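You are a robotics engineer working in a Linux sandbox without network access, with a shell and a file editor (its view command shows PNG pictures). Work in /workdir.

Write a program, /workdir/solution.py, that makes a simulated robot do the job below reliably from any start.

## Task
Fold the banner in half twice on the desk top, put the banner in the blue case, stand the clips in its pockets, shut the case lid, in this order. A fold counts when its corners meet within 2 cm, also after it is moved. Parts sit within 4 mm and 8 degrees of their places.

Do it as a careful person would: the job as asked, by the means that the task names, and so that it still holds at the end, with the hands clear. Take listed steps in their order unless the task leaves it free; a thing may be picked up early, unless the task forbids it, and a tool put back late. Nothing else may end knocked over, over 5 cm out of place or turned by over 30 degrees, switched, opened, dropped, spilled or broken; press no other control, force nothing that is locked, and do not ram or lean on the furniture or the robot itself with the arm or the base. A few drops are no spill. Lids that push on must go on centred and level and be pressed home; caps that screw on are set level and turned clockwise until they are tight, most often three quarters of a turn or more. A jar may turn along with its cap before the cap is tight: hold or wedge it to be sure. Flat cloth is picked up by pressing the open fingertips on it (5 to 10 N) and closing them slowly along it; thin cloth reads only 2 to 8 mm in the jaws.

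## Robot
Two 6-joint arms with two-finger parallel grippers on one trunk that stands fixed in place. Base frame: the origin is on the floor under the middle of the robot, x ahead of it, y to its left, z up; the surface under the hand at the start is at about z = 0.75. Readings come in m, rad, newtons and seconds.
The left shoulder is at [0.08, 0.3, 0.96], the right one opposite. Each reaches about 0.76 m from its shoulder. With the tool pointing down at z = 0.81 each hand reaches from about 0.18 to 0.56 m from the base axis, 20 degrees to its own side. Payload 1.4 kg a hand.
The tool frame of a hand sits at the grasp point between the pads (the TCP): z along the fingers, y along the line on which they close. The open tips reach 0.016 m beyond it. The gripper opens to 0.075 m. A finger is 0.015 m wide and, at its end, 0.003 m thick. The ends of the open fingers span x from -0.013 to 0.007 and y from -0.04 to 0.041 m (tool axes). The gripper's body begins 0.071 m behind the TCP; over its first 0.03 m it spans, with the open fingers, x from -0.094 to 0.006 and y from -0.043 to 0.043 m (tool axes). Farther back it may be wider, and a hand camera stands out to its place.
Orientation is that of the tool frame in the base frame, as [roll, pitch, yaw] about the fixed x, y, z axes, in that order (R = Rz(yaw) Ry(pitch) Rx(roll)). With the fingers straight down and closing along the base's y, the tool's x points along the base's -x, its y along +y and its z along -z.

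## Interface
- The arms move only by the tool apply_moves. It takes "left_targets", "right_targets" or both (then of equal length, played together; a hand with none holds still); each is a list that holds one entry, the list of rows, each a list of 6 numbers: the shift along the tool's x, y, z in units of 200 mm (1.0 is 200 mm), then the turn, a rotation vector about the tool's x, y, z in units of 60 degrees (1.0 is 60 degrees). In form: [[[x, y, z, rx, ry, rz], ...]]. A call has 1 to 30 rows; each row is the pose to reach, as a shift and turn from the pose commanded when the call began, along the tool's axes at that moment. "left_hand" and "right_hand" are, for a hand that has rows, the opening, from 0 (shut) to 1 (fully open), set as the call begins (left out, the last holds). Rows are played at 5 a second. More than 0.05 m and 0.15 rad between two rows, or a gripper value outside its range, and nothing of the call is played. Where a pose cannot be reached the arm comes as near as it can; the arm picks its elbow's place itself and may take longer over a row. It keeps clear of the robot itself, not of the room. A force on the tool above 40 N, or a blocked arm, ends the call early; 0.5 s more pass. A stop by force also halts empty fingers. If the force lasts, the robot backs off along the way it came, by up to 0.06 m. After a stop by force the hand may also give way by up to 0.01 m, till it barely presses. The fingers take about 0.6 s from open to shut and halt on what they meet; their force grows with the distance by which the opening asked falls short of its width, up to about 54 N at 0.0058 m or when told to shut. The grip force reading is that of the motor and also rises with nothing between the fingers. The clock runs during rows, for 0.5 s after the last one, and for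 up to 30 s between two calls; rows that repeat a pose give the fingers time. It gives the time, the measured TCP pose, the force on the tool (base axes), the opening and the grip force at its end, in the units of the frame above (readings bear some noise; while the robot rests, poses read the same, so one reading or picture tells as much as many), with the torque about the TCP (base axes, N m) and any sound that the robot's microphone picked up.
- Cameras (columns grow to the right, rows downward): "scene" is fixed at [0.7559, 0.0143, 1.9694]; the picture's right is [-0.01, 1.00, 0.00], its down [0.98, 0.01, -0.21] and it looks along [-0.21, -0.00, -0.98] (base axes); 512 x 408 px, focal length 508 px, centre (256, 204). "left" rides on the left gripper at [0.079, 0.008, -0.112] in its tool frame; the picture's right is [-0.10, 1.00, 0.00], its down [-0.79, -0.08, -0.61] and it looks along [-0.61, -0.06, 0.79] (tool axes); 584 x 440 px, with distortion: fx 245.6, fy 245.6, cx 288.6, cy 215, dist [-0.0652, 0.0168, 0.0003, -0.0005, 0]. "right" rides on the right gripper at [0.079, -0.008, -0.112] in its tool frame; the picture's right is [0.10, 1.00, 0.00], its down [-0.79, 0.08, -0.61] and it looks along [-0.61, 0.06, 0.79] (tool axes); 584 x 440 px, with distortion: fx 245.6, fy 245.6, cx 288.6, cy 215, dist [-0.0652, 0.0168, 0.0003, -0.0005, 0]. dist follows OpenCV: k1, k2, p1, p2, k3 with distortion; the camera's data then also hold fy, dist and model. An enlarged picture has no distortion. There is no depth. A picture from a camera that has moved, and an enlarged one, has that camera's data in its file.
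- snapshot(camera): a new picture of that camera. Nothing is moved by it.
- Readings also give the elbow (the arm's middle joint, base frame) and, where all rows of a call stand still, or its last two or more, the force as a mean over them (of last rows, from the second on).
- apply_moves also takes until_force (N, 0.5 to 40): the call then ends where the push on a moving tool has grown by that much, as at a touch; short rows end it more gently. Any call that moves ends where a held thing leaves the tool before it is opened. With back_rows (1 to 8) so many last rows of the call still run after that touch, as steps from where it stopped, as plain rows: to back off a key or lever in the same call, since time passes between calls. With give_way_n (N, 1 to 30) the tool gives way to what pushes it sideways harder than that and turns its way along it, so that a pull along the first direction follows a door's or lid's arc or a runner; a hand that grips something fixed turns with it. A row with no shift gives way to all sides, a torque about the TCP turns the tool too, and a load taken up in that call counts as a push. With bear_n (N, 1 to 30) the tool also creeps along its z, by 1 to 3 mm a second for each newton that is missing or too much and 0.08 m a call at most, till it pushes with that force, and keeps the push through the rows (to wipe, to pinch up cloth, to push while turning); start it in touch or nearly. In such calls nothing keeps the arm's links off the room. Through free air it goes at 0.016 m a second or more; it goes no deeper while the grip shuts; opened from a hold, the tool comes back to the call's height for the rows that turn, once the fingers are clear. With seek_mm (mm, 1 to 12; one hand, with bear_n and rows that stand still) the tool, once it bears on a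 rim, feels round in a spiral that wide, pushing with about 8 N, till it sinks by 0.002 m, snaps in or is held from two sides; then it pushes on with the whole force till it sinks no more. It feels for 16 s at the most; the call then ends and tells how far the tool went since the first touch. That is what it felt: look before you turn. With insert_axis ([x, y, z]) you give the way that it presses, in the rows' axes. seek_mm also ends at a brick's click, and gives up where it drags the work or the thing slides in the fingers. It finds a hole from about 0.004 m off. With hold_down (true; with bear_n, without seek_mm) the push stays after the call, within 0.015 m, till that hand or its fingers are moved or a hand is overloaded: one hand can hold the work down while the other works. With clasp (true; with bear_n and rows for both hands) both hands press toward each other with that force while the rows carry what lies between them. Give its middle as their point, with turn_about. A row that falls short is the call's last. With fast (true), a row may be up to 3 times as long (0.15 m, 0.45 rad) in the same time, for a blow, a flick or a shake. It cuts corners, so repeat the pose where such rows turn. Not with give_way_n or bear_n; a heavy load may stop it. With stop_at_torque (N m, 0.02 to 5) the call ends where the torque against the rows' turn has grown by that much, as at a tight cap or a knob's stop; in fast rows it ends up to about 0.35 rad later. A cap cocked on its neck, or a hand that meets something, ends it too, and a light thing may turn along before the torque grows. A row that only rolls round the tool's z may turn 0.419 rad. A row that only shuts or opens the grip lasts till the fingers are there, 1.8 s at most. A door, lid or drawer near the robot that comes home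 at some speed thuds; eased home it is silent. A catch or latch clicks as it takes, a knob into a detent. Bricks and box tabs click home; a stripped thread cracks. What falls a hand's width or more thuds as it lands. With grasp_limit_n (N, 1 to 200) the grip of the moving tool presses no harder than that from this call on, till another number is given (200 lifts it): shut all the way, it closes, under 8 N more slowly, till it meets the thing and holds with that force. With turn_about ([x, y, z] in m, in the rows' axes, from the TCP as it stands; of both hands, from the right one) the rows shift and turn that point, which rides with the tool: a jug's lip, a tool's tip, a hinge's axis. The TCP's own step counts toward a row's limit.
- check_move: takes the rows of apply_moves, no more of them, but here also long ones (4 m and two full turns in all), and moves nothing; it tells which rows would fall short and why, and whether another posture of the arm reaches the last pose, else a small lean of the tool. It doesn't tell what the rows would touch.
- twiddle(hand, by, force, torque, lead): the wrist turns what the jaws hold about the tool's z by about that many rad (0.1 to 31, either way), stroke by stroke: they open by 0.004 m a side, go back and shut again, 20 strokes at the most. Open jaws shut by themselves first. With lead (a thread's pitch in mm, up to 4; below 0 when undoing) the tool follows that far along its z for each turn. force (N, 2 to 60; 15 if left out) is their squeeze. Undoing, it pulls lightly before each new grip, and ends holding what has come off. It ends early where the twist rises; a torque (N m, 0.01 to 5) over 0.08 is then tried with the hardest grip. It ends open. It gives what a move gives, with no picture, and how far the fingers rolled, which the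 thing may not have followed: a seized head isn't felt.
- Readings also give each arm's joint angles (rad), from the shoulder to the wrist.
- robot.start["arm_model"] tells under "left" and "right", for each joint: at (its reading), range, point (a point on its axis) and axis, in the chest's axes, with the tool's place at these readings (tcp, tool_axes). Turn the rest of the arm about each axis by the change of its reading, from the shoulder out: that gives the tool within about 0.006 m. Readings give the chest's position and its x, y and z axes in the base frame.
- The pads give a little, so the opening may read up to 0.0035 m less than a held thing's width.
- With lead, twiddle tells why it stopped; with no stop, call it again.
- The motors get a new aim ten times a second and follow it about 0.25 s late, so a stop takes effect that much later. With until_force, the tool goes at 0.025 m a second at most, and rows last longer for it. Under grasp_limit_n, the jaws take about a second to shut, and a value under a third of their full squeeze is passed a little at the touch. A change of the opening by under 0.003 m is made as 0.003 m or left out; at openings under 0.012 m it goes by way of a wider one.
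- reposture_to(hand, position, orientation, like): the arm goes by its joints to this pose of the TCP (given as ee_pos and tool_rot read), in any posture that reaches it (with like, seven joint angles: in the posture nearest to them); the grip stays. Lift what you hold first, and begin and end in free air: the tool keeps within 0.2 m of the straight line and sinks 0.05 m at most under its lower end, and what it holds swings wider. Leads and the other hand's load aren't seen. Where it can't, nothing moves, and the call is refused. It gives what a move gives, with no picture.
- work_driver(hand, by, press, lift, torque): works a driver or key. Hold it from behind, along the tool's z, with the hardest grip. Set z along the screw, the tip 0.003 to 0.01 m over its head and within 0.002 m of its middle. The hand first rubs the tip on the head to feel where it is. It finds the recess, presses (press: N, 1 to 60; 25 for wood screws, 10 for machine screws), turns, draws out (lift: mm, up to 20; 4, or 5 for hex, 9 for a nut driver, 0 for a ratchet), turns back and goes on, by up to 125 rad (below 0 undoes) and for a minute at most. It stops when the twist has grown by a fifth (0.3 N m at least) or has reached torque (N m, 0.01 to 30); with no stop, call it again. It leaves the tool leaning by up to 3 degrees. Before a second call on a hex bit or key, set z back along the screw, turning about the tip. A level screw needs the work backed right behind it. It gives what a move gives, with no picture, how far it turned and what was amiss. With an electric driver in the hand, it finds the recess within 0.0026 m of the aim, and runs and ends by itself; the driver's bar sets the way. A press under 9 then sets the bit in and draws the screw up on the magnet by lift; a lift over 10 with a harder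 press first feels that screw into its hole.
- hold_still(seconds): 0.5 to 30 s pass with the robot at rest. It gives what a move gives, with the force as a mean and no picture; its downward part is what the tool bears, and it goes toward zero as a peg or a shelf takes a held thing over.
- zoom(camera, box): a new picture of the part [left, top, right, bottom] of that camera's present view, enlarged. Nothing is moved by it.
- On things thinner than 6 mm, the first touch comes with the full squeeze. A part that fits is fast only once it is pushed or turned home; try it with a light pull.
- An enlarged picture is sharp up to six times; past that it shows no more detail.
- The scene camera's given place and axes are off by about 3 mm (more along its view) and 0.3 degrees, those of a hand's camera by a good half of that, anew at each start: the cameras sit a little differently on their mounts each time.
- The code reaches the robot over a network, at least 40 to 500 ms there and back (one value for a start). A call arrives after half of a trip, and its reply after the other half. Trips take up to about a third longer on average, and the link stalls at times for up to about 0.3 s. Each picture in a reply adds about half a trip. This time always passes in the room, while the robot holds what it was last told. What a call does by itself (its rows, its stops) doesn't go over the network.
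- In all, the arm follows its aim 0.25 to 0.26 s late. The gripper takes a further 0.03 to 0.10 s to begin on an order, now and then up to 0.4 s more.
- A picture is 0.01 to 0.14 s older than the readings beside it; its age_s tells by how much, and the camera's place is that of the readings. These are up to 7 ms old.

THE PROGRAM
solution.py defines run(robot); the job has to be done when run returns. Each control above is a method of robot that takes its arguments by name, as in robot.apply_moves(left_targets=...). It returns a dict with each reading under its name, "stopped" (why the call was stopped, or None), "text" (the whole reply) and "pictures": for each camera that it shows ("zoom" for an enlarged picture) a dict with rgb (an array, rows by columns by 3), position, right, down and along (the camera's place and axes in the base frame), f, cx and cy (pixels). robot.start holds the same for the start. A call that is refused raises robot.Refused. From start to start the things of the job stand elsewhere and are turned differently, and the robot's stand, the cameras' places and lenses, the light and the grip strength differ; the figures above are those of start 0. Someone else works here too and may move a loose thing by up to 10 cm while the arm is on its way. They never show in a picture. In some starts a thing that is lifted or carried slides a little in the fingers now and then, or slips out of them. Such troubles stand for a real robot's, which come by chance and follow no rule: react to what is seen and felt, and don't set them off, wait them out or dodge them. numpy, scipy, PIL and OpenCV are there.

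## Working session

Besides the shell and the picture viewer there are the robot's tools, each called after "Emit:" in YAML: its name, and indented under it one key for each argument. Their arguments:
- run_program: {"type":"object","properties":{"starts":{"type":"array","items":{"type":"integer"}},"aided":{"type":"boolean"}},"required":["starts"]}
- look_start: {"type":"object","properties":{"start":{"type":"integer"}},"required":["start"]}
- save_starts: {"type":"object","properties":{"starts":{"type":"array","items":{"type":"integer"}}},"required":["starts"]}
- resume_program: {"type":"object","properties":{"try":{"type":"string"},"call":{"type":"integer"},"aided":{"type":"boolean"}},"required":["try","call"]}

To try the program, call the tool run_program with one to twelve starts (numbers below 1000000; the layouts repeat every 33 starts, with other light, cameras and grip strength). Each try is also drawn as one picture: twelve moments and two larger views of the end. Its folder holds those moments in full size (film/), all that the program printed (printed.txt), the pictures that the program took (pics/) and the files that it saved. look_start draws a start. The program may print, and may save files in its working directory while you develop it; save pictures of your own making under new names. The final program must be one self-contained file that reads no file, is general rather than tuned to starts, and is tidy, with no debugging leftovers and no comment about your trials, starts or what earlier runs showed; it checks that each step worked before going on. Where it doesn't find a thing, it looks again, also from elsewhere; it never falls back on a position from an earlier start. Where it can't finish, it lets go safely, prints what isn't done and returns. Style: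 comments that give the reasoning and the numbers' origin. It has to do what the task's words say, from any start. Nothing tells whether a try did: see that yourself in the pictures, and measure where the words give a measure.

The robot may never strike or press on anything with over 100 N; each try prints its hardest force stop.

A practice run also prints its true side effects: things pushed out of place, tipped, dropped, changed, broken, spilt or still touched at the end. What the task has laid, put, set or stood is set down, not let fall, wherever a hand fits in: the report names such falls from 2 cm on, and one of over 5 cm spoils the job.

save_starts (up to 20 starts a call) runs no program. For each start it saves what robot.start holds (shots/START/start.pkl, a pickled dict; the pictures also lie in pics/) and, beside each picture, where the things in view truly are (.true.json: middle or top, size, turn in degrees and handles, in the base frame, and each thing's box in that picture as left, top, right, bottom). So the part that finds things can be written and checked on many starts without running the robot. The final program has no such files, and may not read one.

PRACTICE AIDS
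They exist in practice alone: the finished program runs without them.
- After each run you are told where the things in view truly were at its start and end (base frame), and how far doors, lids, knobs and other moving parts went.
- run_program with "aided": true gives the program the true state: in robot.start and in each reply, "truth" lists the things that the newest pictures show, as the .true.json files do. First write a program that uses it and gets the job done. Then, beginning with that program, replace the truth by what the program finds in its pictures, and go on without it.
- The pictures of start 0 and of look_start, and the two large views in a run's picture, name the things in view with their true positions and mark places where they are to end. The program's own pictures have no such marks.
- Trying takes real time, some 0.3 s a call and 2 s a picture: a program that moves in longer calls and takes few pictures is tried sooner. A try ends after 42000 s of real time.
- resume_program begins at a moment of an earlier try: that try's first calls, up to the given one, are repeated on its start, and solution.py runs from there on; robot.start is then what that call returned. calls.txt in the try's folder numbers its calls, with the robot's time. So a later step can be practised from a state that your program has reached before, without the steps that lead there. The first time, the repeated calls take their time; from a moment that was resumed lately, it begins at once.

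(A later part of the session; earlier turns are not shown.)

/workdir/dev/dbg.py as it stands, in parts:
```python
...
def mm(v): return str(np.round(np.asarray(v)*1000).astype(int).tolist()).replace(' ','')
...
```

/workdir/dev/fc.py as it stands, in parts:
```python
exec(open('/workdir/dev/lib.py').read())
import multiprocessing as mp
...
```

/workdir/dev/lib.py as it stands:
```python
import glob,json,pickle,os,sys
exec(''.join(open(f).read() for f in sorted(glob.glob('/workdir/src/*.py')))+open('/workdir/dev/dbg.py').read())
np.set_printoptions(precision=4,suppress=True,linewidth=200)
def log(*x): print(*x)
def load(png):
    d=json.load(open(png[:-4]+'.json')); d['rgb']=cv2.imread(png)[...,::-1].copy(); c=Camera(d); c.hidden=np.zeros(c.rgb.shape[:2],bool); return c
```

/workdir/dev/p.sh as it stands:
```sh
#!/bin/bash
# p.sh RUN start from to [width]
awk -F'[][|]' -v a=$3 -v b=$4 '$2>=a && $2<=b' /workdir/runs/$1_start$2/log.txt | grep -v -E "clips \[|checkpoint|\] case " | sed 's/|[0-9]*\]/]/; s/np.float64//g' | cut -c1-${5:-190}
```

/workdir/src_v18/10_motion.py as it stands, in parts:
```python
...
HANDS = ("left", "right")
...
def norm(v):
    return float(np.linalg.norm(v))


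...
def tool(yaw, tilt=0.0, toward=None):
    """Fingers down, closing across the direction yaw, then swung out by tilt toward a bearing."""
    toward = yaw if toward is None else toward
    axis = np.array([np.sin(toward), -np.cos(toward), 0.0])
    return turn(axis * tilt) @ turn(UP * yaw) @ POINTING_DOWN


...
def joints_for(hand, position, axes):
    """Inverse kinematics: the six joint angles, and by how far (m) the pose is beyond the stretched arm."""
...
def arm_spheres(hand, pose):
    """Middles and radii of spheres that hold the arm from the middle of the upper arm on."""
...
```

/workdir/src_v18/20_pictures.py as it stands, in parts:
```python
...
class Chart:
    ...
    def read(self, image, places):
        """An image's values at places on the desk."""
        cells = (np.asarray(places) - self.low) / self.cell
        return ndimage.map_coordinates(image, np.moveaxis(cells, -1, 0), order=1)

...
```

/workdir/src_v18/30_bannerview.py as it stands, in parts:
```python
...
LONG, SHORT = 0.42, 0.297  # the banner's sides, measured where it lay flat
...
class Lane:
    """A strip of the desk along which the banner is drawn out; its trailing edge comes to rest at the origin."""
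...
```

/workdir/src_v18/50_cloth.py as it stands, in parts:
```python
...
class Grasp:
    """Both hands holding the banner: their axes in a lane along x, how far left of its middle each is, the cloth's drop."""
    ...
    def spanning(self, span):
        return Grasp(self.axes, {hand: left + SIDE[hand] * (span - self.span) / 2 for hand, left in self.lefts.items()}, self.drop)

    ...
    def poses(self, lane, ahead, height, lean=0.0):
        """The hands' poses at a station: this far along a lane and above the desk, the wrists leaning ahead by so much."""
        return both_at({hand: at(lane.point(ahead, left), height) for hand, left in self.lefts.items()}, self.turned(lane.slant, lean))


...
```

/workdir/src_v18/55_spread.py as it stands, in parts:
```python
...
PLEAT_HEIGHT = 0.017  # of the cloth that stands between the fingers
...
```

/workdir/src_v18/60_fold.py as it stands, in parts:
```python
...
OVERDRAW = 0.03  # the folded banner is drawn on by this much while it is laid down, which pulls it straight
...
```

View /workdir/v/a1.png

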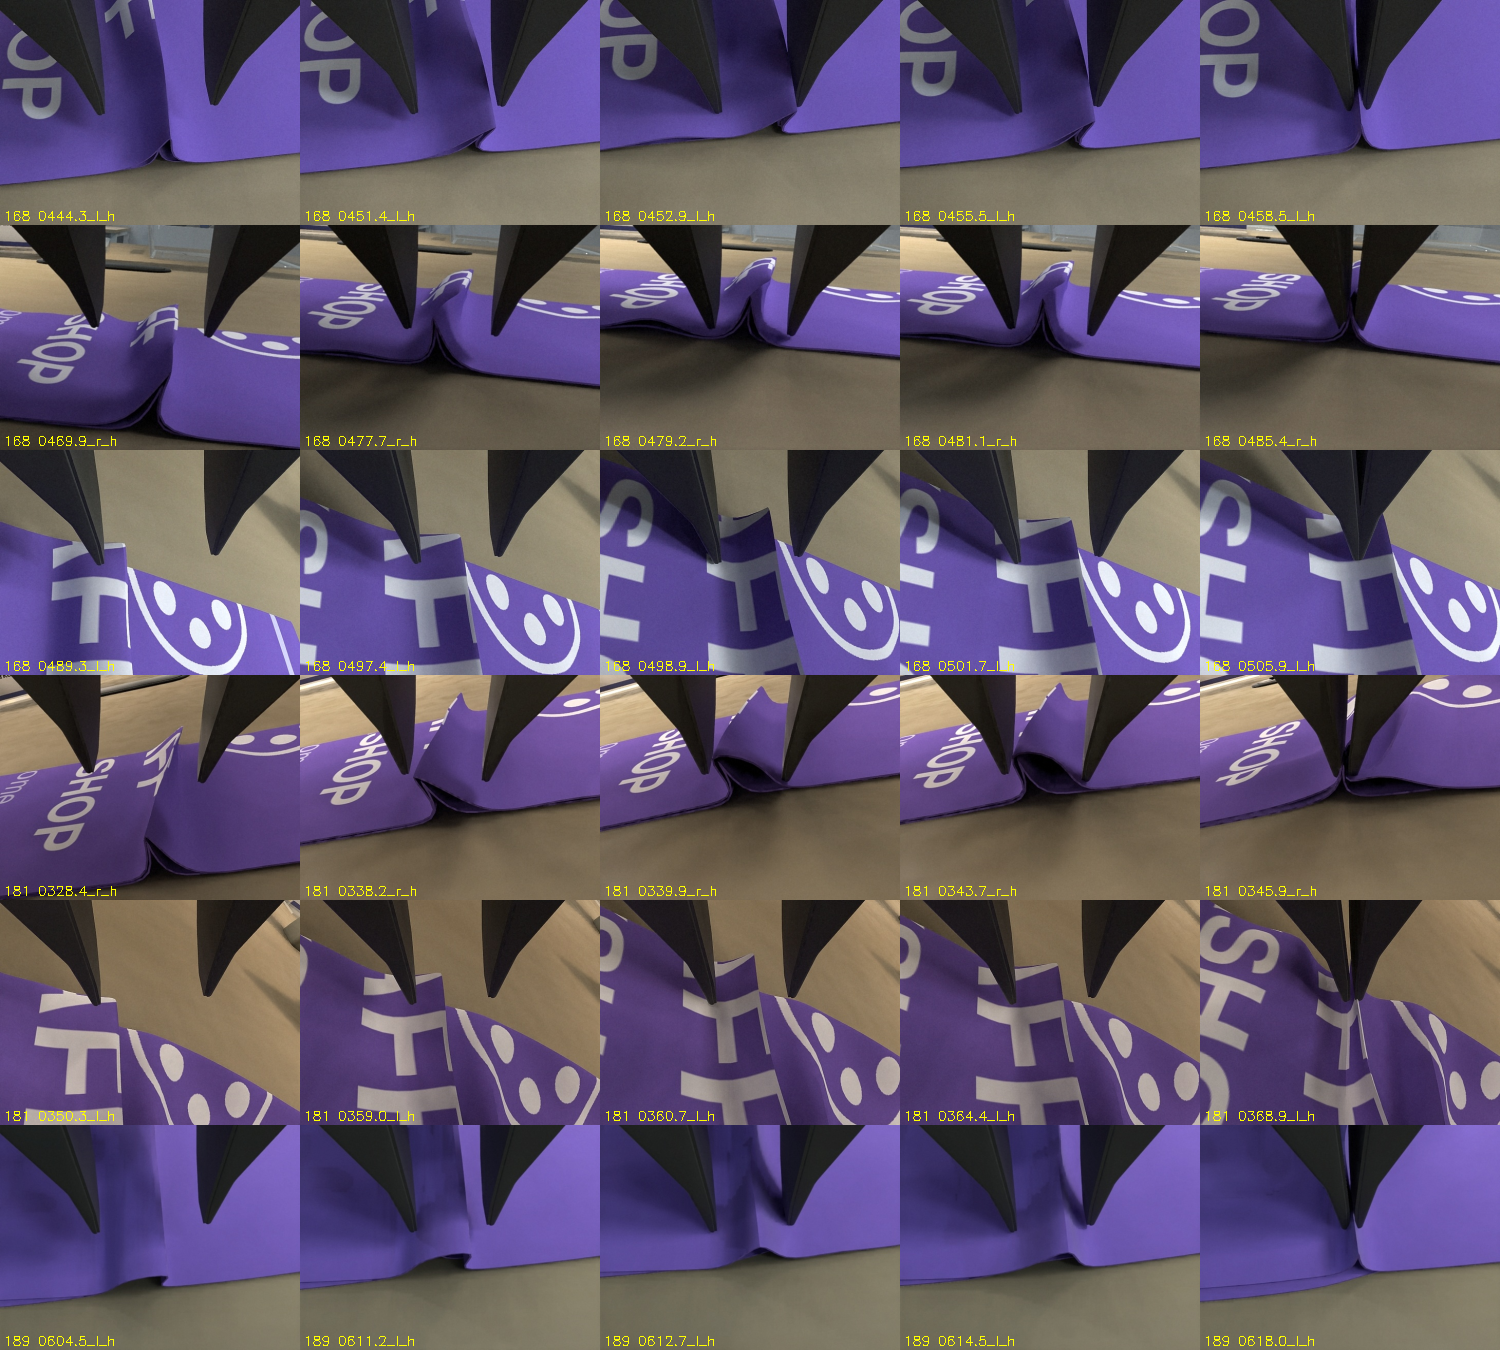

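View /workdir/v/a2.png

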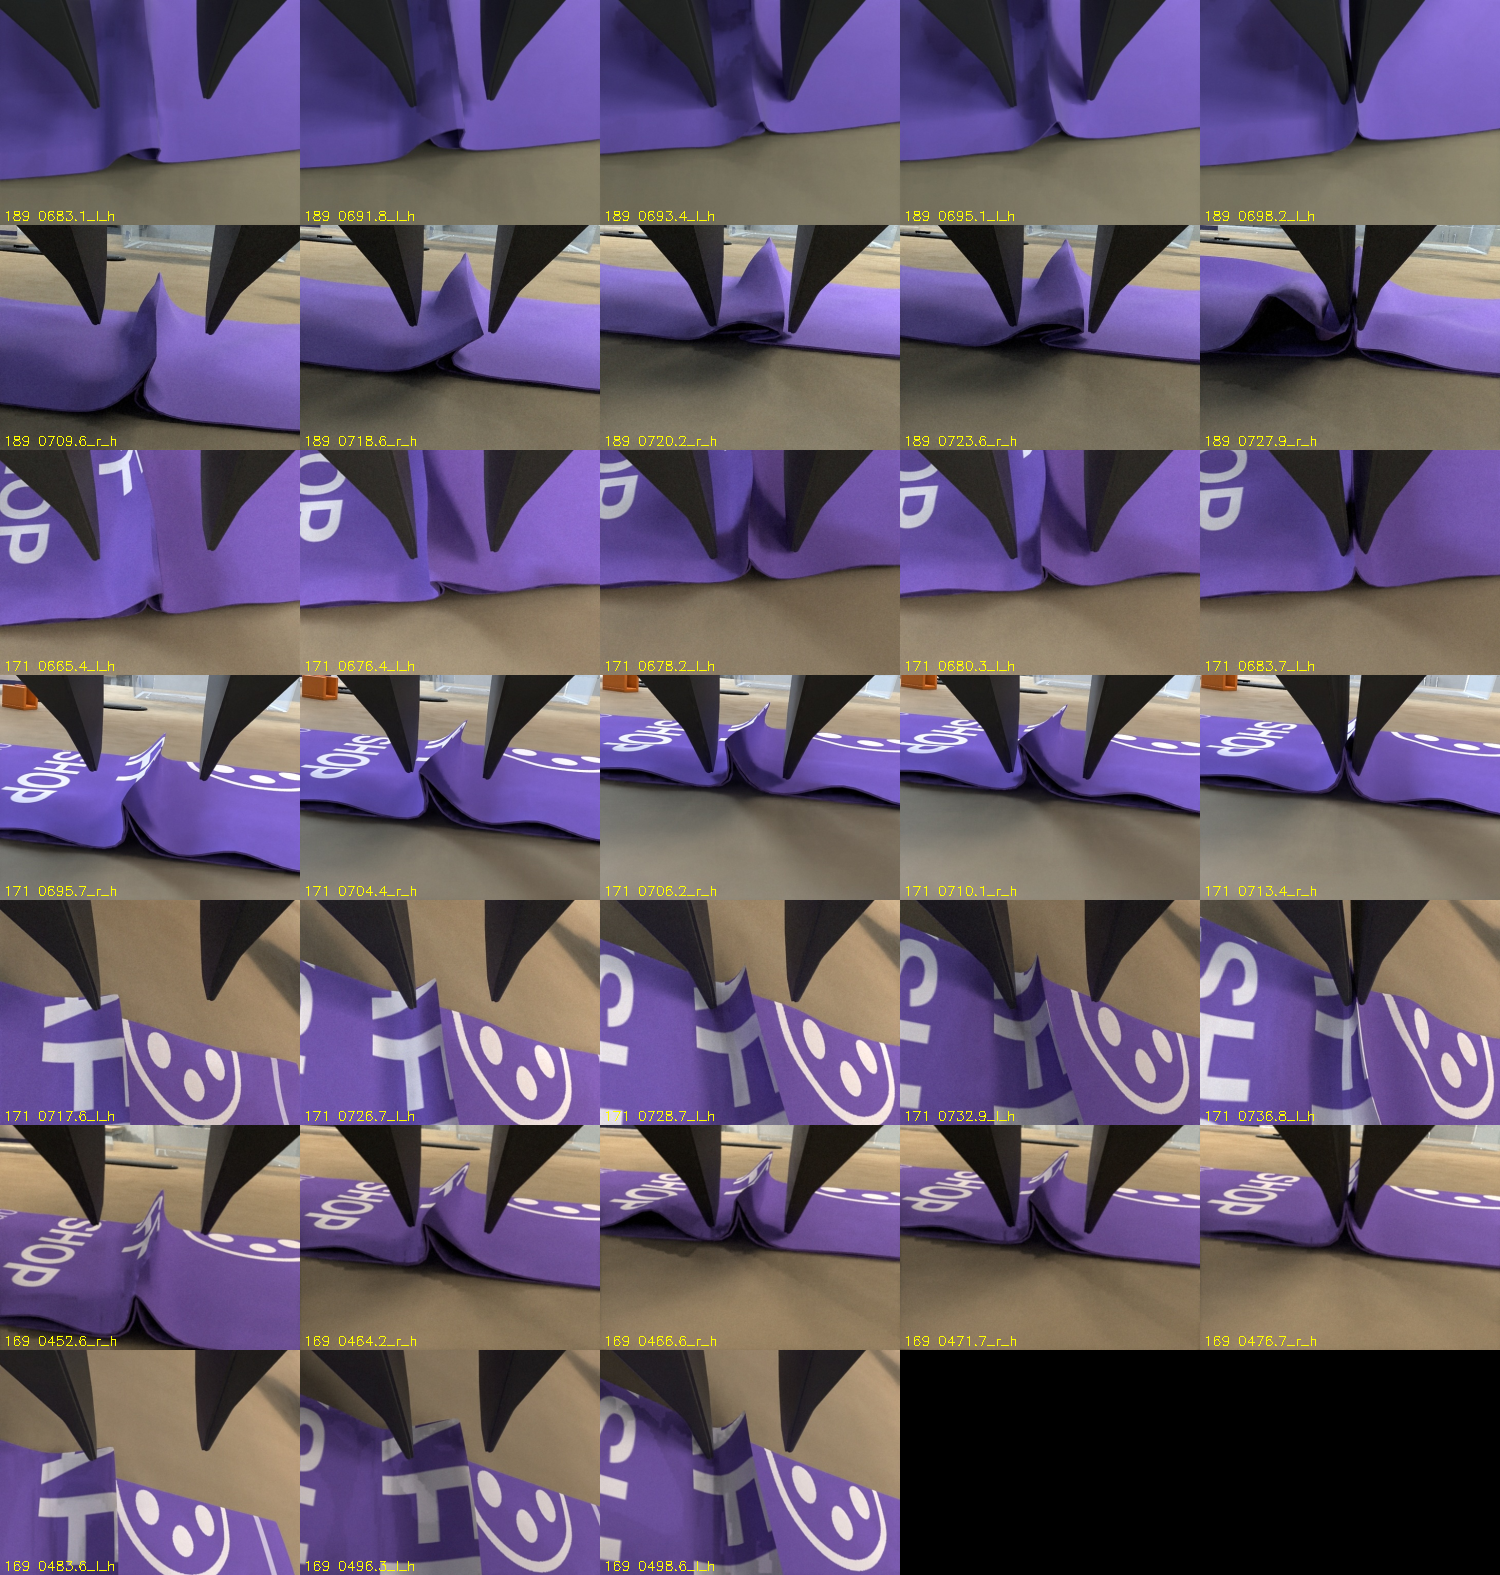

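```bash
cd /workdir; for s in 182:333 190:424 190:735 191:554 171:639; do IFS=: read a b <<< $s; echo "== $a"; dev/p.sh 055 $a $((b-48)) $((b+1)) 165 | grep -v "checkpoint\|case \[\|shaken\|lane\|taut"; done; dev/p.sh 055 168 540 566 150 | grep -v TEXT; ls runs/055_start168/view*.jpg | wc -l; grep -n "is_neat" -A22 src/30_bannerview.py | head -60; grep -n "def apart" -A22 src/30_bannerview.py
```

```text
== 182
[289.4] sheet [293,-31] -0.01 w 417 d [259,257,258,259,260] ext [264,421] corners [('1', 92), ('2', 91)] A 0.107
[289.4]   TRUE 1:[-1,208,1] 2:[-3,-207,2] 0:[223,210,10] 3:[221,-198,2]
[289.4] plan ([('[444,176]', -90, 0), ('[440,-236]', 91, 0)], '[346,-33]') 2.5
[314.5] pleat l [444,176] yaw -90 tilt 0.0 [60,36]  press 1,-2,-1 shut -3,-3,-1 risen 1,1,-1 nipped 2,-0,-0 gap 0.0022 
[314.5] pleat r [440,-236] yaw 91 tilt 0.0 [60,36]  press 1,-1,0 shut 2,-3,0 risen 1,1,1 nipped -1,1,0 gap 0.0022 
[320.9]    still [[9,207,-133],[1,198,-136],[-2,-207,-135],[21,-200,-133]] span 376
[326.3]    down [[-104,215,-13],[-115,207,-13],[-132,-205,-9],[-131,-200,-13]] span 377
[333.9] sheet [356,-28] -0.04 w 421 d [144,148,150,150,151] ext [156,421] corners [('9', 89), ('1', 92)] A 0.061
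[333.9] FOLD1 true 14 False top-bottom l,r ['[12,9,0]', '[-1,-4,4]'] [[9,211,1],[-2,202,1],[-2,-209,5],[-1,-205,1]]
[333.9] sheet [356,-28] -0.04 w 422 d [144,148,150,149,151] ext [156,421] corners [('9', 89), ('1', 91)] A 0.061
[333.9] UNFOLD True
== 190
[402.3] pleat l [414,397] yaw 89 tilt 0.0 [60,36]  press -2,-0,-2 shut -3,-2,-2 risen 1,1,0 nipped 2,1,0 gap 0.002 
[402.3] pleat r [407,-17] yaw 89 tilt 0.0 [60,36]  press 1,-3,-0 shut -1,-2,-0 risen -0,1,1 nipped -1,1,0 gap 0.002 
[409.0]    still [[-6,207,-129],[12,203,-130],[15,-210,-139],[10,-203,-138]] span 380
[415.8]    down [[-123,207,-12],[-126,203,-13],[-113,-212,-13],[-123,-205,-13]] span 382
[424.6] sheet [355,153] 0.0 w 417 d [147,148,148,148,146] ext [150,419] corners [('2', 94), ('9', 88)] A 0.061
[424.6] FOLD1 true 13 False top-bottom l,r ['[4,5,1]', '[-10,8,0]'] [[1,211,2],[-3,206,1],[9,-208,1],[-1,-200,1]]
[424.6] sheet [355,153] 0.0 w 417 d [148,148,148,148,146] ext [150,419] corners [('2', 94), ('9', 88)] A 0.061
[424.6] UNFOLD True
== 190
[712.4] pleat l [414,395] yaw 89 tilt 0.0 [60,36]  press -1,0,-2 shut -2,-1,-2 risen -0,-0,-0 nipped 1,0,0 gap 0.002 
[712.4] pleat r [416,-18] yaw 90 tilt 0.0 [60,36]  press 0,-1,-1 shut -1,-1,-1 risen 0,-0,-0 nipped 0,0,1 gap 0.002 
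[719.2]    still [[-11,203,-129],[19,202,-131],[11,-208,-139],[4,-204,-136]] span 380
[726.1]    down [[-123,206,4],[-127,207,-12],[-132,-208,-12],[-131,-204,-10]] span 379
[735.4] sheet [354,159] -0.01 w 418 d [148,149,148,148,147] ext [152,417] corners [('2', 93), ('2', 91)] A 0.061
[735.4] FOLD1 true 18 True top-bottom l,r ['[4,-2,17]', '[1,3,2]'] [[0,205,18],[-4,207,1],[-3,-207,1],[-2,-204,3]]
== 191
[514.0] sheet [294,218] -0.01 w 419 d [260,258,258,259,259] ext [263,418] corners [('2', 91), ('5', 90)] A 0.107
[514.0]   TRUE 1:[-2,206,1] 2:[-1,-207,1] 0:[223,205,2] 3:[228,-191,8]
[514.0] plan ([('[445,423]', 88, 0), ('[440,9]', 92, 0.15)], '[350,179]') 2.0
[534.9] pleat l [445,423] yaw 88 tilt 0.0 [60,36]  press -2,1,-1 shut -4,-0,-1 risen 2,1,2 nipped 3,1,2 gap 0.0019 
[534.9] pleat r [440,9] yaw 92 tilt 0.1 [60,36]  press -1,-0,0 shut 1,0,-0 risen -1,-2,0 nipped -1,-2,0 gap 0.0022 
[541.1]    still [[16,194,-135],[13,187,-136],[21,-220,-101],[19,-194,-114]] span 379
[546.3]    down [[-127,202,-11],[-131,195,-11],[-106,-220,-8],[-116,-202,-11]] span 380
[554.7] sheet [355,172] 0.02 w 424 d [146,150,149,148,148] ext [154,421] corners [('5', 89), ('9', 92)] A 0.06
[554.7] FOLD1 true 18 False top-bottom l,r ['[4,7,0]', '[9,-15,5]'] [[2,208,1],[-2,201,1],[10,-210,6],[2,-195,1]]
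[554.7] sheet [355,172] 0.03 w 424 d [146,150,149,148,148] ext [154,421] corners [('6', 89), ('9', 92)] A 0.061
[554.7] UNFOLD True
== 171
[594.4] sheet [304,165] -0.03 w 408 d [256,256,257,258,258] ext [262,417] corners [('0', 100), ('2', 92)] A 0.106
[594.4]   TRUE 1:[1,209,1] 2:[-3,-202,2] 0:[218,211,13] 3:[234,-183,13]
[594.4] plan ([('[460,371]', 87, 0), ('[446,-42]', 87, 0)], '[353,158]') 1.6
[617.3] pleat l [460,371] yaw 87 tilt 0.0 [60,36]  press 1,-1,-2 shut 1,-0,-2 risen -1,-1,0 nipped -3,-1,1 gap 0.0019 
[617.3] pleat r [446,-42] yaw 87 tilt 0.0 [60,36]  press -1,0,2 shut 1,0,1 risen 2,1,1 nipped 2,1,1 gap 0.0019 
[623.8]    still [[12,209,-130],[-2,200,-127],[-5,-205,-140],[20,-189,-131]] span 379
[629.0]    down [[-124,209,-8],[-124,204,-9],[-127,-206,-2],[-119,-204,-13]] span 381
[635.2] BEND ELBOW right 0.771
[639.0] sheet [358,156] -0.0 w 417 d [148,148,148,148,147] ext [151,418] corners [('1', 93), ('1', 91)] A 0.061
[639.0] FOLD1 true 14 True top-bottom l,r ['[0,4,1]', '[-8,-1,12]'] [[-1,209,6],[-1,205,5],[-2,-204,13],[6,-203,1]]
[542.5]    down [[-165,-92,-9],[-165,-92,-8],[-153,-100,-10],[-160,-94,-10]] span 103
[549.0] BEND ELBOW left 0.539
[556.9]    opened 16 [[31,-121,2],[32,-121,3],[46,-126,1],[37,-123,1]]
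[559.6]    FOLD2 103 tail -30 15 [[42,-117,2],[44,-116,4],[57,-119,1],[48,-118,1]]
27
172:    def is_neat(self, width, depth, most_apart, hidden=0):
173-        """Whether it is such a fold, with whole corners that meet; so many of its strips may be partly hidden.
174-
175-        A crease that stands up takes some off the depth.
176-        """
177-        return (self.apart(width, depth) < most_apart and max(corner.lack for corner in self.near) < 0.003 + most_apart / 2
178-                and self.width > width - 0.012 and np.sort(self.depths)[hidden] > depth - 0.018)
179-
180-    def on_sides(self, distance):
181-        """The places on the left and the right edge that far from the near corners."""
182-        return [self.view.along_edge(corner, sign, distance) for corner, sign in zip(self.near, (-1, 1))]
183-
184-    def widths(self):
185-        """Those of its far and its near edge."""
186-        far = [self.view.corner_toward(0.8 * side * self.left + self.ahead).place for side in (1, -1)]
187-        return np.array([norm(far[0] - far[1]), self.width])
188-
189-    def midline(self):
190-        """The lane right across its middle, and the depth there. Both are taken just beside it, where no ridge stands."""
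191-        local = self.local(self.view.line - self.origin)
192-        near, far = np.percentile(local[abs(abs(local[:, 1]) - 0.035) < 0.015, 0], [25, 75])
193-        return Lane(self.point(near), self.slant), far - near
164:    def apart(self, width, depth):
165-        """How far apart the corners of a fold of this size lie, by its outline.
166-
167-        A layer that sticks out sideways adds as much to the width, a longer one half as much to the depth.
168-        Blur takes a millimetre or two off the width.
169-        """
170-        return np.hypot(max(self.extent[1] - width + 0.001, 0), 2 * max(self.depths.max() - depth - 0.001, 0))
171-
172-    def is_neat(self, width, depth, most_apart, hidden=0):
173-        """Whether it is such a fold, with whole corners that meet; so many of its strips may be partly hidden.
174-
175-        A crease that stands up takes some off the depth.
176-        """
177-        return (self.apart(width, depth) < most_apart and max(corner.lack for corner in self.near) < 0.003 + most_apart / 2
178-                and self.width > width - 0.012 and np.sort(self.depths)[hidden] > depth - 0.018)
179-
180-    def on_sides(self, distance):
181-        """The places on the left and the right edge that far from the near corners."""
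182-        return [self.view.along_edge(corner, sign, distance) for corner, sign in zip(self.near, (-1, 1))]
183-
184-    def widths(self):
185-        """Those of its far and its near edge."""
186-        far = [self.view.corner_toward(0.8 * side * self.left + self.ahead).place for side in (1, -1)]
```

```bash
cd /workdir; for a in 175 171 191 190; do echo "== $a"; dev/p.sh 055 $a 60 $([ $a = 175 ] && echo 760 || echo 440) 125 | grep -v "checkpoint\|case \[\|shaken\|lane\|TRUE\|sight\|pick\|gap 0.024\|put \|single\|pleat\|BEND\|  taut" | cut -c1-125 | sed 's/ press.*gap/ gap/'; done | head -150
```

```text
== 175
[103.8] sheet [477,215] 0.43 w 92 d [115,125,137,149,152] ext [188,208] corners [('0', 81), ('0', 136)] A 0.026
[103.8] ROUND diagonal False front
[117.6] pinch l [458,254] ang 53 yaw 78 tilt 0.0 askew 0  gap 0.0015
[129.7] trailing r exp [431,-35] off [-22,-38] from holder 388 1.3
[141.1] pinch r [409,-73] ang 144 yaw -2 tilt 0.0 askew 0  gap 0.0027
[149.5] taut 443
[163.7] trailing l exp [431,95] off [42,-56] from holder 296 0.8
[174.1] pinch l [473,39] ang 76 yaw 8 tilt 0.1 askew 0  gap 0.0022
[181.7] taut 389
[196.1] trailing r exp [431,-35] off [5,116] from holder 233 1.7
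[208.0] pinch r [436,81] ang 91 yaw 163 tilt -0.2 askew 11  gap 0.0021
[215.8] taut 394
[229.9] trailing l exp [431,95] off [78,-51] from holder 308 1.7
[241.6] pinch l [509,44] ang 81 yaw -32 tilt 0.1 askew 11  gap 0.002
[249.9] taut 419
[264.0] upper left striped left 0.27
[270.3] trailing l exp [416,243] off [-2,-76] from holder 279 0.8
[277.3] STOP row 1 (left hand): the held thing left the tool
[282.1] pinch l [413,167] ang 85 yaw -87 tilt 0.0 askew 0  gap 0.0018
[288.3] taut 297
[304.1] trailing l exp [431,95] off [-26,-35] from holder 316 0.7
[311.0] STOP row 1 (left hand): the held thing left the tool
[312.8] STOP row 1 (left hand): the held thing left the tool
[317.4] pinch l [405,60] ang 45 yaw -74 tilt 0.0 askew 90  gap 0.0118
[329.6] pinch l [405,60] ang 45 yaw -74 tilt 0.0 askew 90  gap 0.0028
[337.6] taut 415
[352.8] trailing r exp [431,-35] off [-44,84] from holder 268 1.7
[365.6] pinch r [387,49] ang 87 yaw 136 tilt 0.0 askew 0  gap 0.0025
[372.2] taut 366
[387.0] trailing l exp [431,95] off [94,-59] from holder 305 1.6
[398.1] pinch l [524,36] ang 76 yaw -30 tilt 0.3 askew 0  gap 0.0022
[404.5] taut 363
[418.5] trailing r exp [431,-35] off [-52,68] from holder 286 1.5
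[429.9] pinch r [378,32] ang 95 yaw -36 tilt 0.0 askew 0  gap 0.0021
[435.1] taut 347
[458.3] sheet [499,216] -0.27 w 412 d [139,164,188,210,218] ext [226,411] corners [('8', 89), ('1', 92)] A 0.07
[458.3] ROUND turn False front
[492.8] sheet [506,222] -0.29 w 398 d [135,160,184,208,218] ext [224,403] corners [('0', 94), ('4', 96)] A 0.069
[492.8] ROUND diagonal False front
[506.2] pinch l [561,413] ang 81 yaw 39 tilt 0.1 askew 11  gap 0.0017
[517.6] trailing r exp [431,-35] off [74,0] from holder 357 1.4
[529.5] pinch r [505,-35] ang 69 yaw 39 tilt 0.3 askew 0  gap 0.0024
[538.4] taut 443
[552.3] trailing l exp [431,95] off [12,-88] from holder 261 1.5
[563.7] pinch l [443,7] ang 100 yaw 33 tilt 0.0 askew 0  gap 0.0021
[572.0] taut 415
[586.4] trailing r exp [431,-35] off [30,79] from holder 272 2.1
[594.4] STOP row 1 (right hand): the held thing left the tool
[598.7] pinch r [460,44] ang 167 yaw -3 tilt 0.3 askew 0  gap 0.0022
[603.8] taut 344
[619.2] trailing l exp [431,95] off [-63,-136] from holder 222 2.4
[629.8] pinch l [367,-41] ang 141 yaw 7 tilt 0.0 askew 0  gap 0.0022
[634.5] taut 316
[656.7] sheet [445,162] -0.11 w 301 d [205,196,195,224,250] ext [253,330] corners [('2', 94), ('3', 92)] A 0.065
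[656.7] ROUND diagonal True back
[669.3] pinch l [496,236] ang 180 yaw -90 tilt 0.0 askew 0  gap 0.002
[680.9] trailing r exp [431,-35] off [14,176] from holder 174 2.0
[692.0] pinch r [445,141] ang 74 yaw 10 tilt 0.6 askew 23  gap 0.0017
[695.6] taut 280
[709.9] trailing l exp [431,95] off [18,-2] from holder 347 0.9
[721.6] pinch l [449,92] ang 105 yaw 32 tilt 0.0 askew 0  gap 0.0022
[730.5] taut 443
[744.7] upper left striped right 0.04
[751.5] trailing l exp [398,255] off [64,47] from holder 376 1.2
[760.0] TIME UP
== 171
[64.9] gap 0.0392
[75.9] sheet [494,151] 0.55 w 152 d [92,112,142,142,129] ext [174,290] corners [('8', 61), ('0', 129)] A 0.034
[75.9] ROUND diagonal False front
[91.3] pinch l [461,209] ang 34 yaw -3 tilt 0.0 askew 90  gap 0.0022
[103.0] trailing r exp [383,-35] off [39,144] from holder 209 1.8
[114.8] pinch r [422,109] ang 111 yaw 6 tilt 0.5 askew 0  gap 0.0019
[119.5] taut 321
[135.3] trailing l exp [383,95] off [40,-60] from holder 292 1.3
[146.3] pinch l [423,36] ang 94 yaw 32 tilt 0.0 askew 0  gap 0.0026
[153.3] taut 356
[168.2] trailing r exp [383,-35] off [-51,86] from holder 268 1.8
[179.1] pinch r [331,51] ang 131 yaw -12 tilt 0.0 askew 0  gap 0.0022
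[185.0] taut 346
[200.2] trailing l exp [383,95] off [-16,-14] from holder 335 1.2
[208.2] STOP row 1 (left hand): the held thing left the tool
[212.7] pinch l [366,81] ang 131 yaw -20 tilt 0.0 askew 0  gap 0.0022
[219.5] taut 374
[244.4] sheet [464,239] -0.43 w 399 d [120,152,184,209,236] ext [246,405] corners [('12', 99), ('2', 92)] A 0.067
[244.4] ROUND diagonal True front
[258.0] pinch l [501,77] ang 180 yaw 90 tilt 0.0 askew 0  gap 0.0
[269.5] pinch l [501,77] ang 180 yaw 90 tilt 0.0 askew 0  gap 0.0
[284.9] pinch l [521,284] ang 180 yaw -90 tilt 0.0 askew 0  gap 0.0019
[297.3] trailing r exp [383,-35] off [51,145] from holder 211 2.8
[310.0] pinch r [434,110] ang 168 yaw -1 tilt 0.5 askew 0  gap 0.0022
[314.7] taut 309
[330.6] trailing l exp [383,95] off [-21,-27] from holder 323 1.1
[338.2] STOP row 1 (left hand): the held thing left the tool
[342.3] pinch l [361,68] ang 121 yaw 19 tilt 0.0 askew 0  gap 0.0022
[349.8] taut 396
[366.0] trailing r exp [383,-35] off [27,29] from holder 322 0.8
[378.1] pinch r [410,-6] ang 93 yaw 24 tilt 0.0 askew 0  gap 0.0019
[387.6] taut 447
[402.0] upper right striped right 0.22
[409.5] trailing r exp [344,86] off [-16,11] from holder 365 0.4
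[422.2] pinch r [328,97] ang 90 yaw 104 tilt 0.0 askew 0  gap 0.0019
[430.6] taut 353
== 191
[79.0] sheet [540,218] 0.71 w 273 d [100,139,143,101,19] ext [151,242] corners [('0', 86), ('42', 59)] A 0.024
[79.0] ROUND diagonal False back
[92.6] pinch l [448,322] ang 47 yaw -27 tilt 0.0 askew 90  gap 0.0029
[103.9] trailing r exp [380,16] off [87,124] from holder 242 2.0
[115.3] pinch r [467,140] ang 82 yaw 6 tilt 0.8 askew 34  gap 0.0019
[122.5] taut 390
[138.0] trailing l exp [380,146] off [-14,-23] from holder 327 0.3
[144.2] STOP row 1 (left hand): the held thing left the tool
[150.0] pinch l [366,123] ang 84 yaw -3 tilt 0.0 askew 0  gap 0.0019
[157.1] taut 399
[172.5] trailing r exp [380,16] off [-16,28] from holder 321 0.7
[184.5] pinch r [364,44] ang 95 yaw 21 tilt 0.0 askew 0  gap 0.0
[194.7] pinch r [364,44] ang 95 yaw 21 tilt 0.0 askew 0  gap 0.0019
[202.4] taut 391
[217.3] trailing l exp [380,146] off [66,-45] from holder 311 1.7
[227.8] STOP row 3 (left hand): the held thing left the tool
[229.9] pinch l [446,101] ang 75 yaw -53 tilt 0.0 askew 0  gap 0.0
[239.9] pinch l [446,101] ang 75 yaw -53 tilt 0.0 askew 0  gap 0.0024
[246.1] taut 370
[264.4] TIGHT ROUTE right [29,27,40,55,71,87,84,86,94,54,58,92,170,254,336,408,407,407]
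[270.9] sheet [511,184] 0.18 w 433 d [148,124,106,89,90] ext [156,419] corners [('0', 98), ('23', 56)] A 0.044
[270.9] ROUND diagonal True front
[283.1] pinch l [549,376] ang 180 yaw 90 tilt 0.0 askew 0  gap 0.0024
[295.2] trailing r exp [380,16] off [58,91] from holder 264 1.4
[305.6] pinch r [438,107] ang 92 yaw 16 tilt 0.5 askew 0  gap 0.0019
[315.4] taut 463
[329.9] upper right striped right 0.2
[337.5] trailing r exp [347,145] off [-5,26] from holder 349 0.5
[348.4] pinch r [342,171] ang 91 yaw 102 tilt 0.5 askew 0  gap 0.0019
[356.3] taut 349
[378.1] sheet [333,257] -0.17 w 418 d [271,275,289,298,295] ext [302,414] corners [('4', 91), ('10', 89)] A 0.113
[378.1] ROUND turn False back
[399.6] taut 393
[424.9] sheet [298,213] 0.0 w 415 d [259,255,257,259,261] ext [263,417] corners [('4', 93), ('6', 91)] A 0.107
[424.9] ROUND turn True front
== 190
[96.3] sheet [401,157] 0.47 w 195 d [129,154,162,161,140] ext [176,272] corners [('0', 97), ('12', 119)] A 0.032
[96.3] ROUND diagonal False back
[113.2] pinch l [357,245] ang 69 yaw 72 tilt 0.0 askew 0  gap 0.002
[126.7] trailing r exp [360,-35] off [8,-35] from holder 384 0.7
[139.2] pinch r [368,-70] ang 89 yaw 19 tilt 0.0 askew 0  gap 0.0017
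[150.7] taut 470
[165.8] upper right striped left 0.0
[174.5] trailing r exp [315,97] off [16,34] from holder 337 0.4
[188.9] pinch r [330,131] ang 95 yaw 93 tilt 0.1 askew 0  gap 0.002
[197.2] taut 339
```

```bash
cd /workdir; for f in runs/05[1-5]*/log.txt; do awk -v n=${f:5:12} '/plan \[[0-9]/{plan=$0} /would meet the other/{if(!last||NR>last+6){split(prev,a,"|"); m=$0; sub(/.*TEXT [0-9]+ /,"",m); gsub(/out of reach, approached as far as the arm can|the arm would meet the other arm/,"",m); print n, substr($1,1,7), substr(m,1,70), "<<", substr(prev,14,40), "<<", (prev~/still|down/?substr(plan,14,90):"")} last=NR; next} !/STOP|TEXT|BEND/{prev=$0}' $f; done; grep -h "plan \[[0-9]" runs/05[2-5]*/log.txt | sed 's/.*plan //' | sort -k6 | cut -c1-90 | head -50
```

```text
051_start79/ [588.6| left hand : row 1 (row 1: ; short by 0.008 m and 0.0 rad) <<    down [[-195,-50,-12],[-187,-49,-17],[ << plan [357,253] [(-0.15, 0.0), (0.75, 0.3)] ('[396,320]', -1.35) 1.4
053_start102 [488.7| left hand : row 8 (row 8: ; short by 0.018 m and 0.035 rad) <<   keel right [[-22,164,2],[-17,162,1],[6 << 
054_start135 [888.3| left hand : row 4 (row 4: ; short by 0.022 m and 0.052 rad) <<    still [[-2,-71,-192],[3,-47,-210],[3, << plan [389,138] [(0.0, 0.75), (0.75, 0.0)] ('[433,262]', -1.5) 1.3
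055_start168 [540.3| left hand : row 4 (row 4: ; short by 0.006 m and 0.017 rad) <<    still [[-7,-59,-206],[-9,-57,-200],[- << plan [389,149] [(0.0, 0.75), (0.75, 0.0)] ('[432,263]', -1.5) 1.3
[401,-29] [(0.15, 0.75), (0.6, 0.3)] ('[362,160]', -1.2) 1.9
[393,-31] [(0.0, 0.75), (0.75, 0.0)] ('[376,158]', -1.35) 1.7
[370,109] [(-0.15, 0.45), (0.75, 0.0)] ('[395,269]', -1.35) 1.4
[375,24] [(0.0, 0.75), (0.75, 0.0)] ('[403,154]', -0.75) 2.8
[393,178] [(0.0, 0.75), (0.75, 0.0)] ('[404,253]', -1.5) 1.1
[372,163] [(0.0, 0.75), (0.75, 0.0)] ('[404,253]', -1.5) 1.2
[377,162] [(0.0, 0.75), (0.75, 0.0)] ('[404,254]', -1.5) 1.1
[379,162] [(0.0, 0.75), (0.75, 0.0)] ('[404,254]', -1.5) 1.1
[380,26] [(0.0, 0.75), (0.75, 0.0)] ('[405,183]', -0.75) 2.9
[384,158] [(0.0, 0.75), (0.75, 0.0)] ('[405,222]', -1.5) 1.4
[382,157] [(0.0, 0.75), (0.75, 0.0)] ('[407,223]', -1.5) 1.4
[377,144] [(0.0, 0.75), (0.75, 0.0)] ('[407,262]', -1.5) 1.4
[382,135] [(0.0, 0.75), (0.75, 0.0)] ('[407,262]', -1.5) 1.4
[382,184] [(0.0, 0.75), (0.75, 0.0)] ('[411,272]', -1.5) 1.3
[383,185] [(0.0, 0.75), (0.75, 0.0)] ('[412,274]', -1.5) 1.4
[376,180] [(0.0, 0.75), (0.75, 0.0)] ('[428,272]', -1.5) 1.6
[368,157] [(0.0, 0.75), (0.75, 0.0)] ('[430,250]', -1.5) 1.4
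[389,149] [(0.0, 0.75), (0.75, 0.0)] ('[432,263]', -1.5) 1.3
[389,138] [(0.0, 0.75), (0.75, 0.0)] ('[433,262]', -1.5) 1.3
```

```bash
cd /workdir; python3 - <<'EOF'
import cv2,glob,numpy as np,re
d='runs/055_start168/'
fs=sorted(glob.glob(d+'view*.jpg'))
ims=[cv2.resize(cv2.imread(f),(330,330)) for f in fs[-12:]]
cv2.imwrite('v/a.png',np.vstack([np.hstack(ims[i:i+4]) for i in (0,4,8)]))
EOF
grep -n "" runs/055_start168/calls.txt | sed -n 392,410p | cut -c1-150
```

```text
392:392 533.7 s apply_moves
393:393 540.3 s apply_moves
394:394 541.7 s apply_moves
395:395 542.5 s apply_moves
396:396 542.6 s snapshot
397:397 543.9 s apply_moves
398:398 545.2 s apply_moves
399:399 546.0 s apply_moves
400:400 546.8 s apply_moves
401:401 547.6 s apply_moves
402:402 549.0 s apply_moves
403:403 550.0 s reposture_to
404:404 552.5 s apply_moves
405:405 555.5 s apply_moves
406:406 556.9 s apply_moves
407:407 557.0 s zoom
408:408 559.6 s apply_moves
409:409 559.7 s zoom
410:410 561.7 s apply_moves
```

View /workdir/v/a.png

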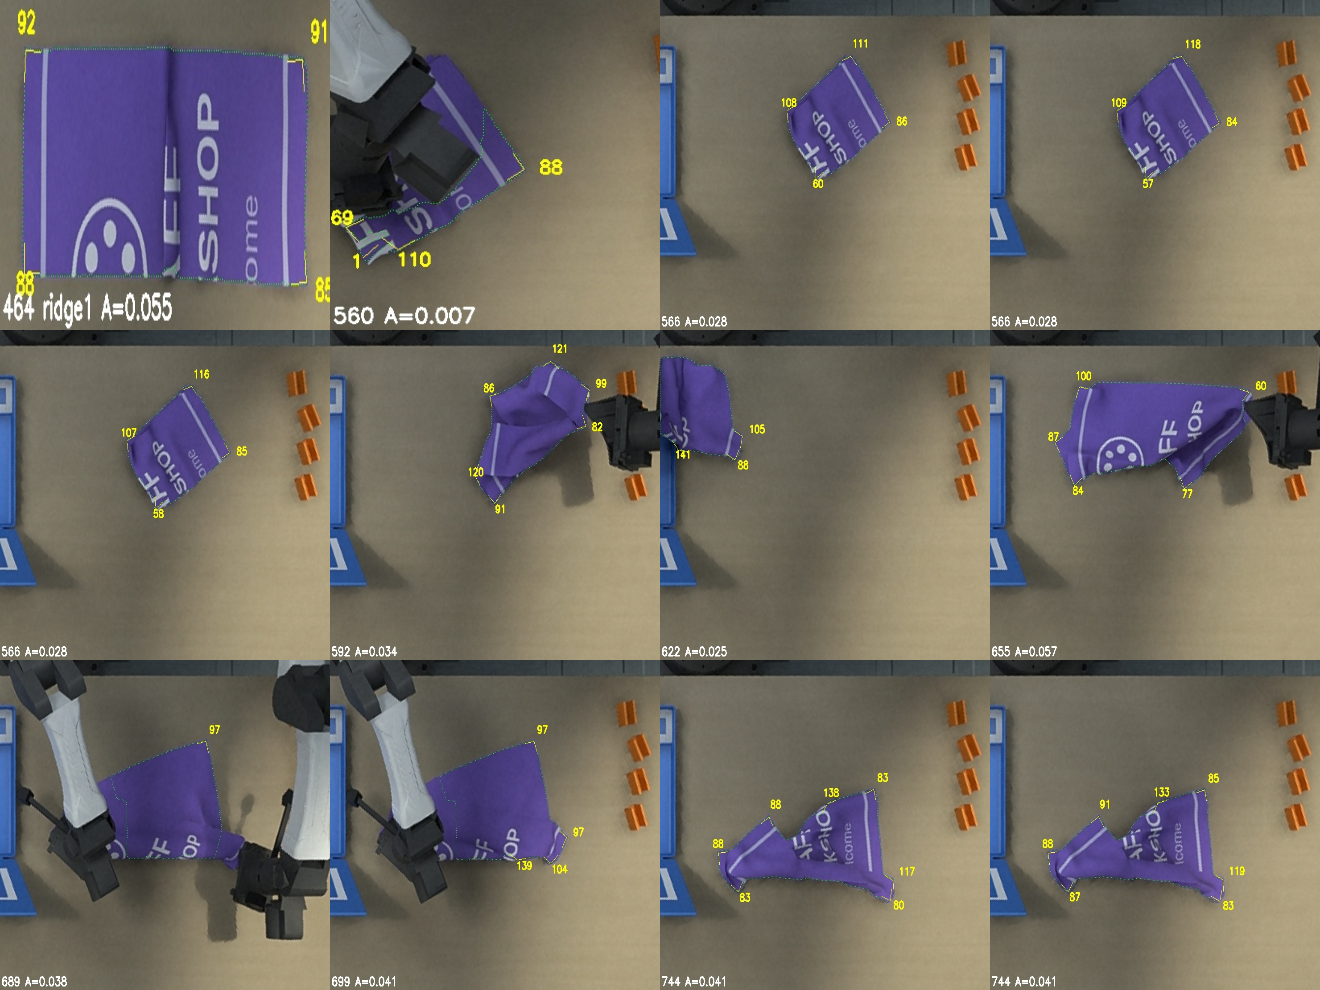

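```bash
cd /workdir; cat > dev/room.py <<'EOF'
exec(open('/workdir/dev/lib.py').read())
def show(o,sl,lt,rt,tag,d=0.0):
    lane=Lane(np.array(o)/1000,sl); tilt=max(rt,.45)
    axes={"left":tool(np.pi/2,min(lt,tilt-.75)-d),"right":tool(np.pi/2,tilt)}
    g=Grasp(axes,dict.fromkeys(HANDS,0.),LONG/2-PLEAT_HEIGHT).spanning(.1185); drop=g.drop; out=[]
    for st in [(0.58*drop,0.68*drop),(0.82*drop-OVERDRAW/2,0.42*drop),(drop-.012,.025),(drop,.012),(drop+.02,.012)]:
        P=g.poses(lane,*st); A,B=(arm_spheres(h,P[h]) for h in HANDS)
        D=np.linalg.norm(A[0][:,None]-B[0],axis=-1)-A[1][:,None]-B[1]; i=np.unravel_index(D.argmin(),D.shape)
        out.append(f"{D.min()*1000:.0f}{tuple(map(int,i))}")
    print(tag,o,sl,out,'tilt',[round(float(np.arccos(-P[h][1][2,2])),2) for h in HANDS],'elbow',[round(joints_for(h,*P[h])[0][2],2) for h in HANDS],'wrist-l',mm(D[5].min()), 'fore', mm(D[:5].min()))
for d in (0,.15):
  for a in [((432,263),-1.5,0,.75,'BAD'),((396,320),-1.35,-.15,.75,'bad'),((430,250),-1.5,0,.75,'ok'),((428,272),-1.5,0,.75,'ok'),((407,262),-1.5,0,.75,'ok'),((404,254),-1.5,0,.75,'ok'),((376,158),-1.35,0,.75,'ok'),((362,160),-1.2,.15,.6,'ok'),((403,154),-.75,0,.75,'ok'),((395,269),-1.35,-.15,.75,'ok')]: show(*a,d)
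  print()
EOF
python3 dev/room.py; grep -h "plan \[[0-9]" -A4 runs/05[2-5]*/log.txt | grep -A4 "\[430,250\]\|\[428,272\]" | cut -c1-120; sed -n 385,403p runs/055_start168/calls.txt | head -3; ls runs/055_start168 | grep -v jpg | head -20
```

```text
BAD (432, 263) -1.5 ['21(16, 5)', '37(0, 5)', '26(15, 8)', '26(15, 8)', '20(15, 8)'] tilt [0.13, 0.85] elbow [np.float64(0.73), np.float64(1.93)] wrist-l 182 fore 39
bad (396, 320) -1.35 ['20(16, 5)', '27(0, 5)', '29(0, 5)', '24(0, 5)', '27(15, 7)'] tilt [0.08, 0.75] elbow [np.float64(0.8), np.float64(1.69)] wrist-l 188 fore 34
ok (430, 250) -1.5 ['26(0, 5)', '40(0, 5)', '26(15, 8)', '20(15, 8)', '28(15, 8)'] tilt [0.19, 0.95] elbow [np.float64(0.79), np.float64(2.06)] wrist-l 192 fore 62
ok (428, 272) -1.5 ['24(16, 5)', '31(0, 5)', '38(15, 8)', '26(15, 8)', '20(15, 8)'] tilt [0.13, 0.85] elbow [np.float64(0.83), np.float64(1.9)] wrist-l 182 fore 46
ok (407, 262) -1.5 ['27(16, 5)', '25(0, 5)', '29(0, 5)', '31(0, 5)', '32(15, 8)'] tilt [0.07, 0.85] elbow [np.float64(0.75), np.float64(1.99)] wrist-l 190 fore 39
ok (404, 254) -1.5 ['22(16, 5)', '28(0, 5)', '31(0, 5)', '33(0, 5)', '32(15, 8)'] tilt [0.07, 0.85] elbow [np.float64(0.74), np.float64(2.03)] wrist-l 190 fore 41
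ok (376, 158) -1.35 ['33(15, 8)', '33(15, 8)', '24(15, 8)', '24(15, 8)', '32(15, 8)'] tilt [0.28, 0.95] elbow [np.float64(0.81), np.float64(2.57)] wrist-l 189 fore 125
ok (362, 160) -1.2 ['32(15, 7)', '33(15, 7)', '26(15, 8)', '27(15, 8)', '38(15, 8)'] tilt [0.38, 0.8] elbow [np.float64(0.8), np.float64(2.43)] wrist-l 191 fore 133
ok (403, 154) -0.75 ['35(15, 8)', '32(15, 8)', '25(15, 8)', '25(15, 8)', '22(15, 8)'] tilt [0.38, 0.85] elbow [np.float64(0.72), np.float64(1.87)] wrist-l 164 fore 156
ok (395, 269) -1.35 ['24(0, 5)', '25(0, 5)', '27(15, 7)', '27(15, 7)', '24(15, 7)'] tilt [0.11, 0.75] elbow [np.float64(0.71), np.float64(1.94)] wrist-l 182 fore 49

BAD (432, 263) -1.5 ['30(16, 5)', '21(0, 5)', '22(0, 5)', '25(15, 8)', '33(15, 8)'] tilt [0.23, 0.95] elbow [np.float64(0.77), np.float64(2.0)] wrist-l 198 fore 58
bad (396, 320) -1.35 ['23(16, 5)', '32(0, 5)', '26(0, 5)', '22(0, 5)', '32(0, 5)'] tilt [0.17, 0.75] elbow [np.float64(0.75), np.float64(1.69)] wrist-l 196 fore 32
ok (430, 250) -1.5 ['30(0, 5)', '24(0, 5)', '25(15, 8)', '25(15, 8)', '20(15, 8)'] tilt [0.21, 0.85] elbow [np.float64(0.77), np.float64(2.0)] wrist-l 185 fore 53
ok (428, 272) -1.5 ['21(16, 5)', '37(0, 5)', '29(0, 5)', '30(15, 8)', '25(15, 8)'] tilt [0.17, 0.85] elbow [np.float64(0.78), np.float64(1.9)] wrist-l 190 fore 43
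ok (407, 262) -1.5 ['30(16, 5)', '22(0, 5)', '26(0, 5)', '22(0, 5)', '23(15, 7)'] tilt [0.09, 0.75] elbow [np.float64(0.74), np.float64(1.92)] wrist-l 182 fore 32
ok (404, 254) -1.5 ['25(16, 5)', '26(0, 5)', '21(0, 5)', '24(0, 5)', '23(15, 7)'] tilt [0.09, 0.75] elbow [np.float64(0.73), np.float64(1.96)] wrist-l 182 fore 33
ok (376, 158) -1.35 ['25(15, 7)', '26(15, 7)', '32(15, 8)', '33(15, 8)', '26(15, 8)'] tilt [0.31, 0.85] elbow [np.float64(0.81), np.float64(2.5)] wrist-l 183 fore 112
ok (362, 160) -1.2 ['23(15, 7)', '25(15, 7)', '24(15, 8)', '21(15, 8)', '34(15, 8)'] tilt [0.42, 0.7] elbow [np.float64(0.79), np.float64(2.33)] wrist-l 186 fore 121
ok (403, 154) -0.75 ['29(15, 8)', '27(15, 8)', '23(15, 8)', '21(15, 8)', '41(15, 8)'] tilt [0.46, 0.85] elbow [np.float64(0.71), np.float64(1.87)] wrist-l 183 fore 174
ok (395, 269) -1.35 ['29(0, 5)', '22(0, 5)', '35(15, 8)', '30(15, 8)', '26(15, 8)'] tilt [0.21, 0.75] elbow [np.float64(0.82), np.float64(1.94)] wrist-l 187 fore 64

[373.1|2457] plan [368,157] [(0.0, 0.75), (0.75, 0.0)] ('[430,250]', -1.5) 1.4
[387.9|2625]    still [[-18,-55,-202],[-2,-47,-213],[-3,-55,-212],[0,-53,-204]] span 115
[403.5|2825]    down [[-179,-61,1],[-182,-57,-15],[-179,-63,-15],[-169,-67,-15]] span 113
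[415.4|2948]    opened 19 [[13,-62,17],[9,-60,2],[12,-65,2],[21,-70,2]]
[418.5|2977]    FOLD2 153 tail 10 19 [[13,-62,17],[9,-60,2],[12,-65,2],[21,-70,2]]
--
[690.5|4061] plan [376,180] [(0.0, 0.75), (0.75, 0.0)] ('[428,272]', -1.5) 1.6
[704.7|4207]    still [[1,-67,-199],[-5,-66,-196],[7,-79,-195],[0,-64,-196]] span 116
[720.5|4400]    down [[-182,-76,-11],[-182,-76,-10],[-176,-76,-16],[-179,-71,-13]] span 103
[733.9|4557]    opened 8 [[7,-73,5],[7,-73,6],[13,-73,1],[10,-69,4]]
[737.4|4602]    FOLD2 148 tail -1 8 [[7,-73,5],[7,-73,6],[13,-74,1],[10,-69,4]]
385 513.3 s apply_moves
386 513.4 s zoom
387 513.5 s zoom
calls.txt
ck_flat_257.pkl
ck_fold1_280.pkl
film
film.png
log.txt
pics
printed.txt
solution.py
```

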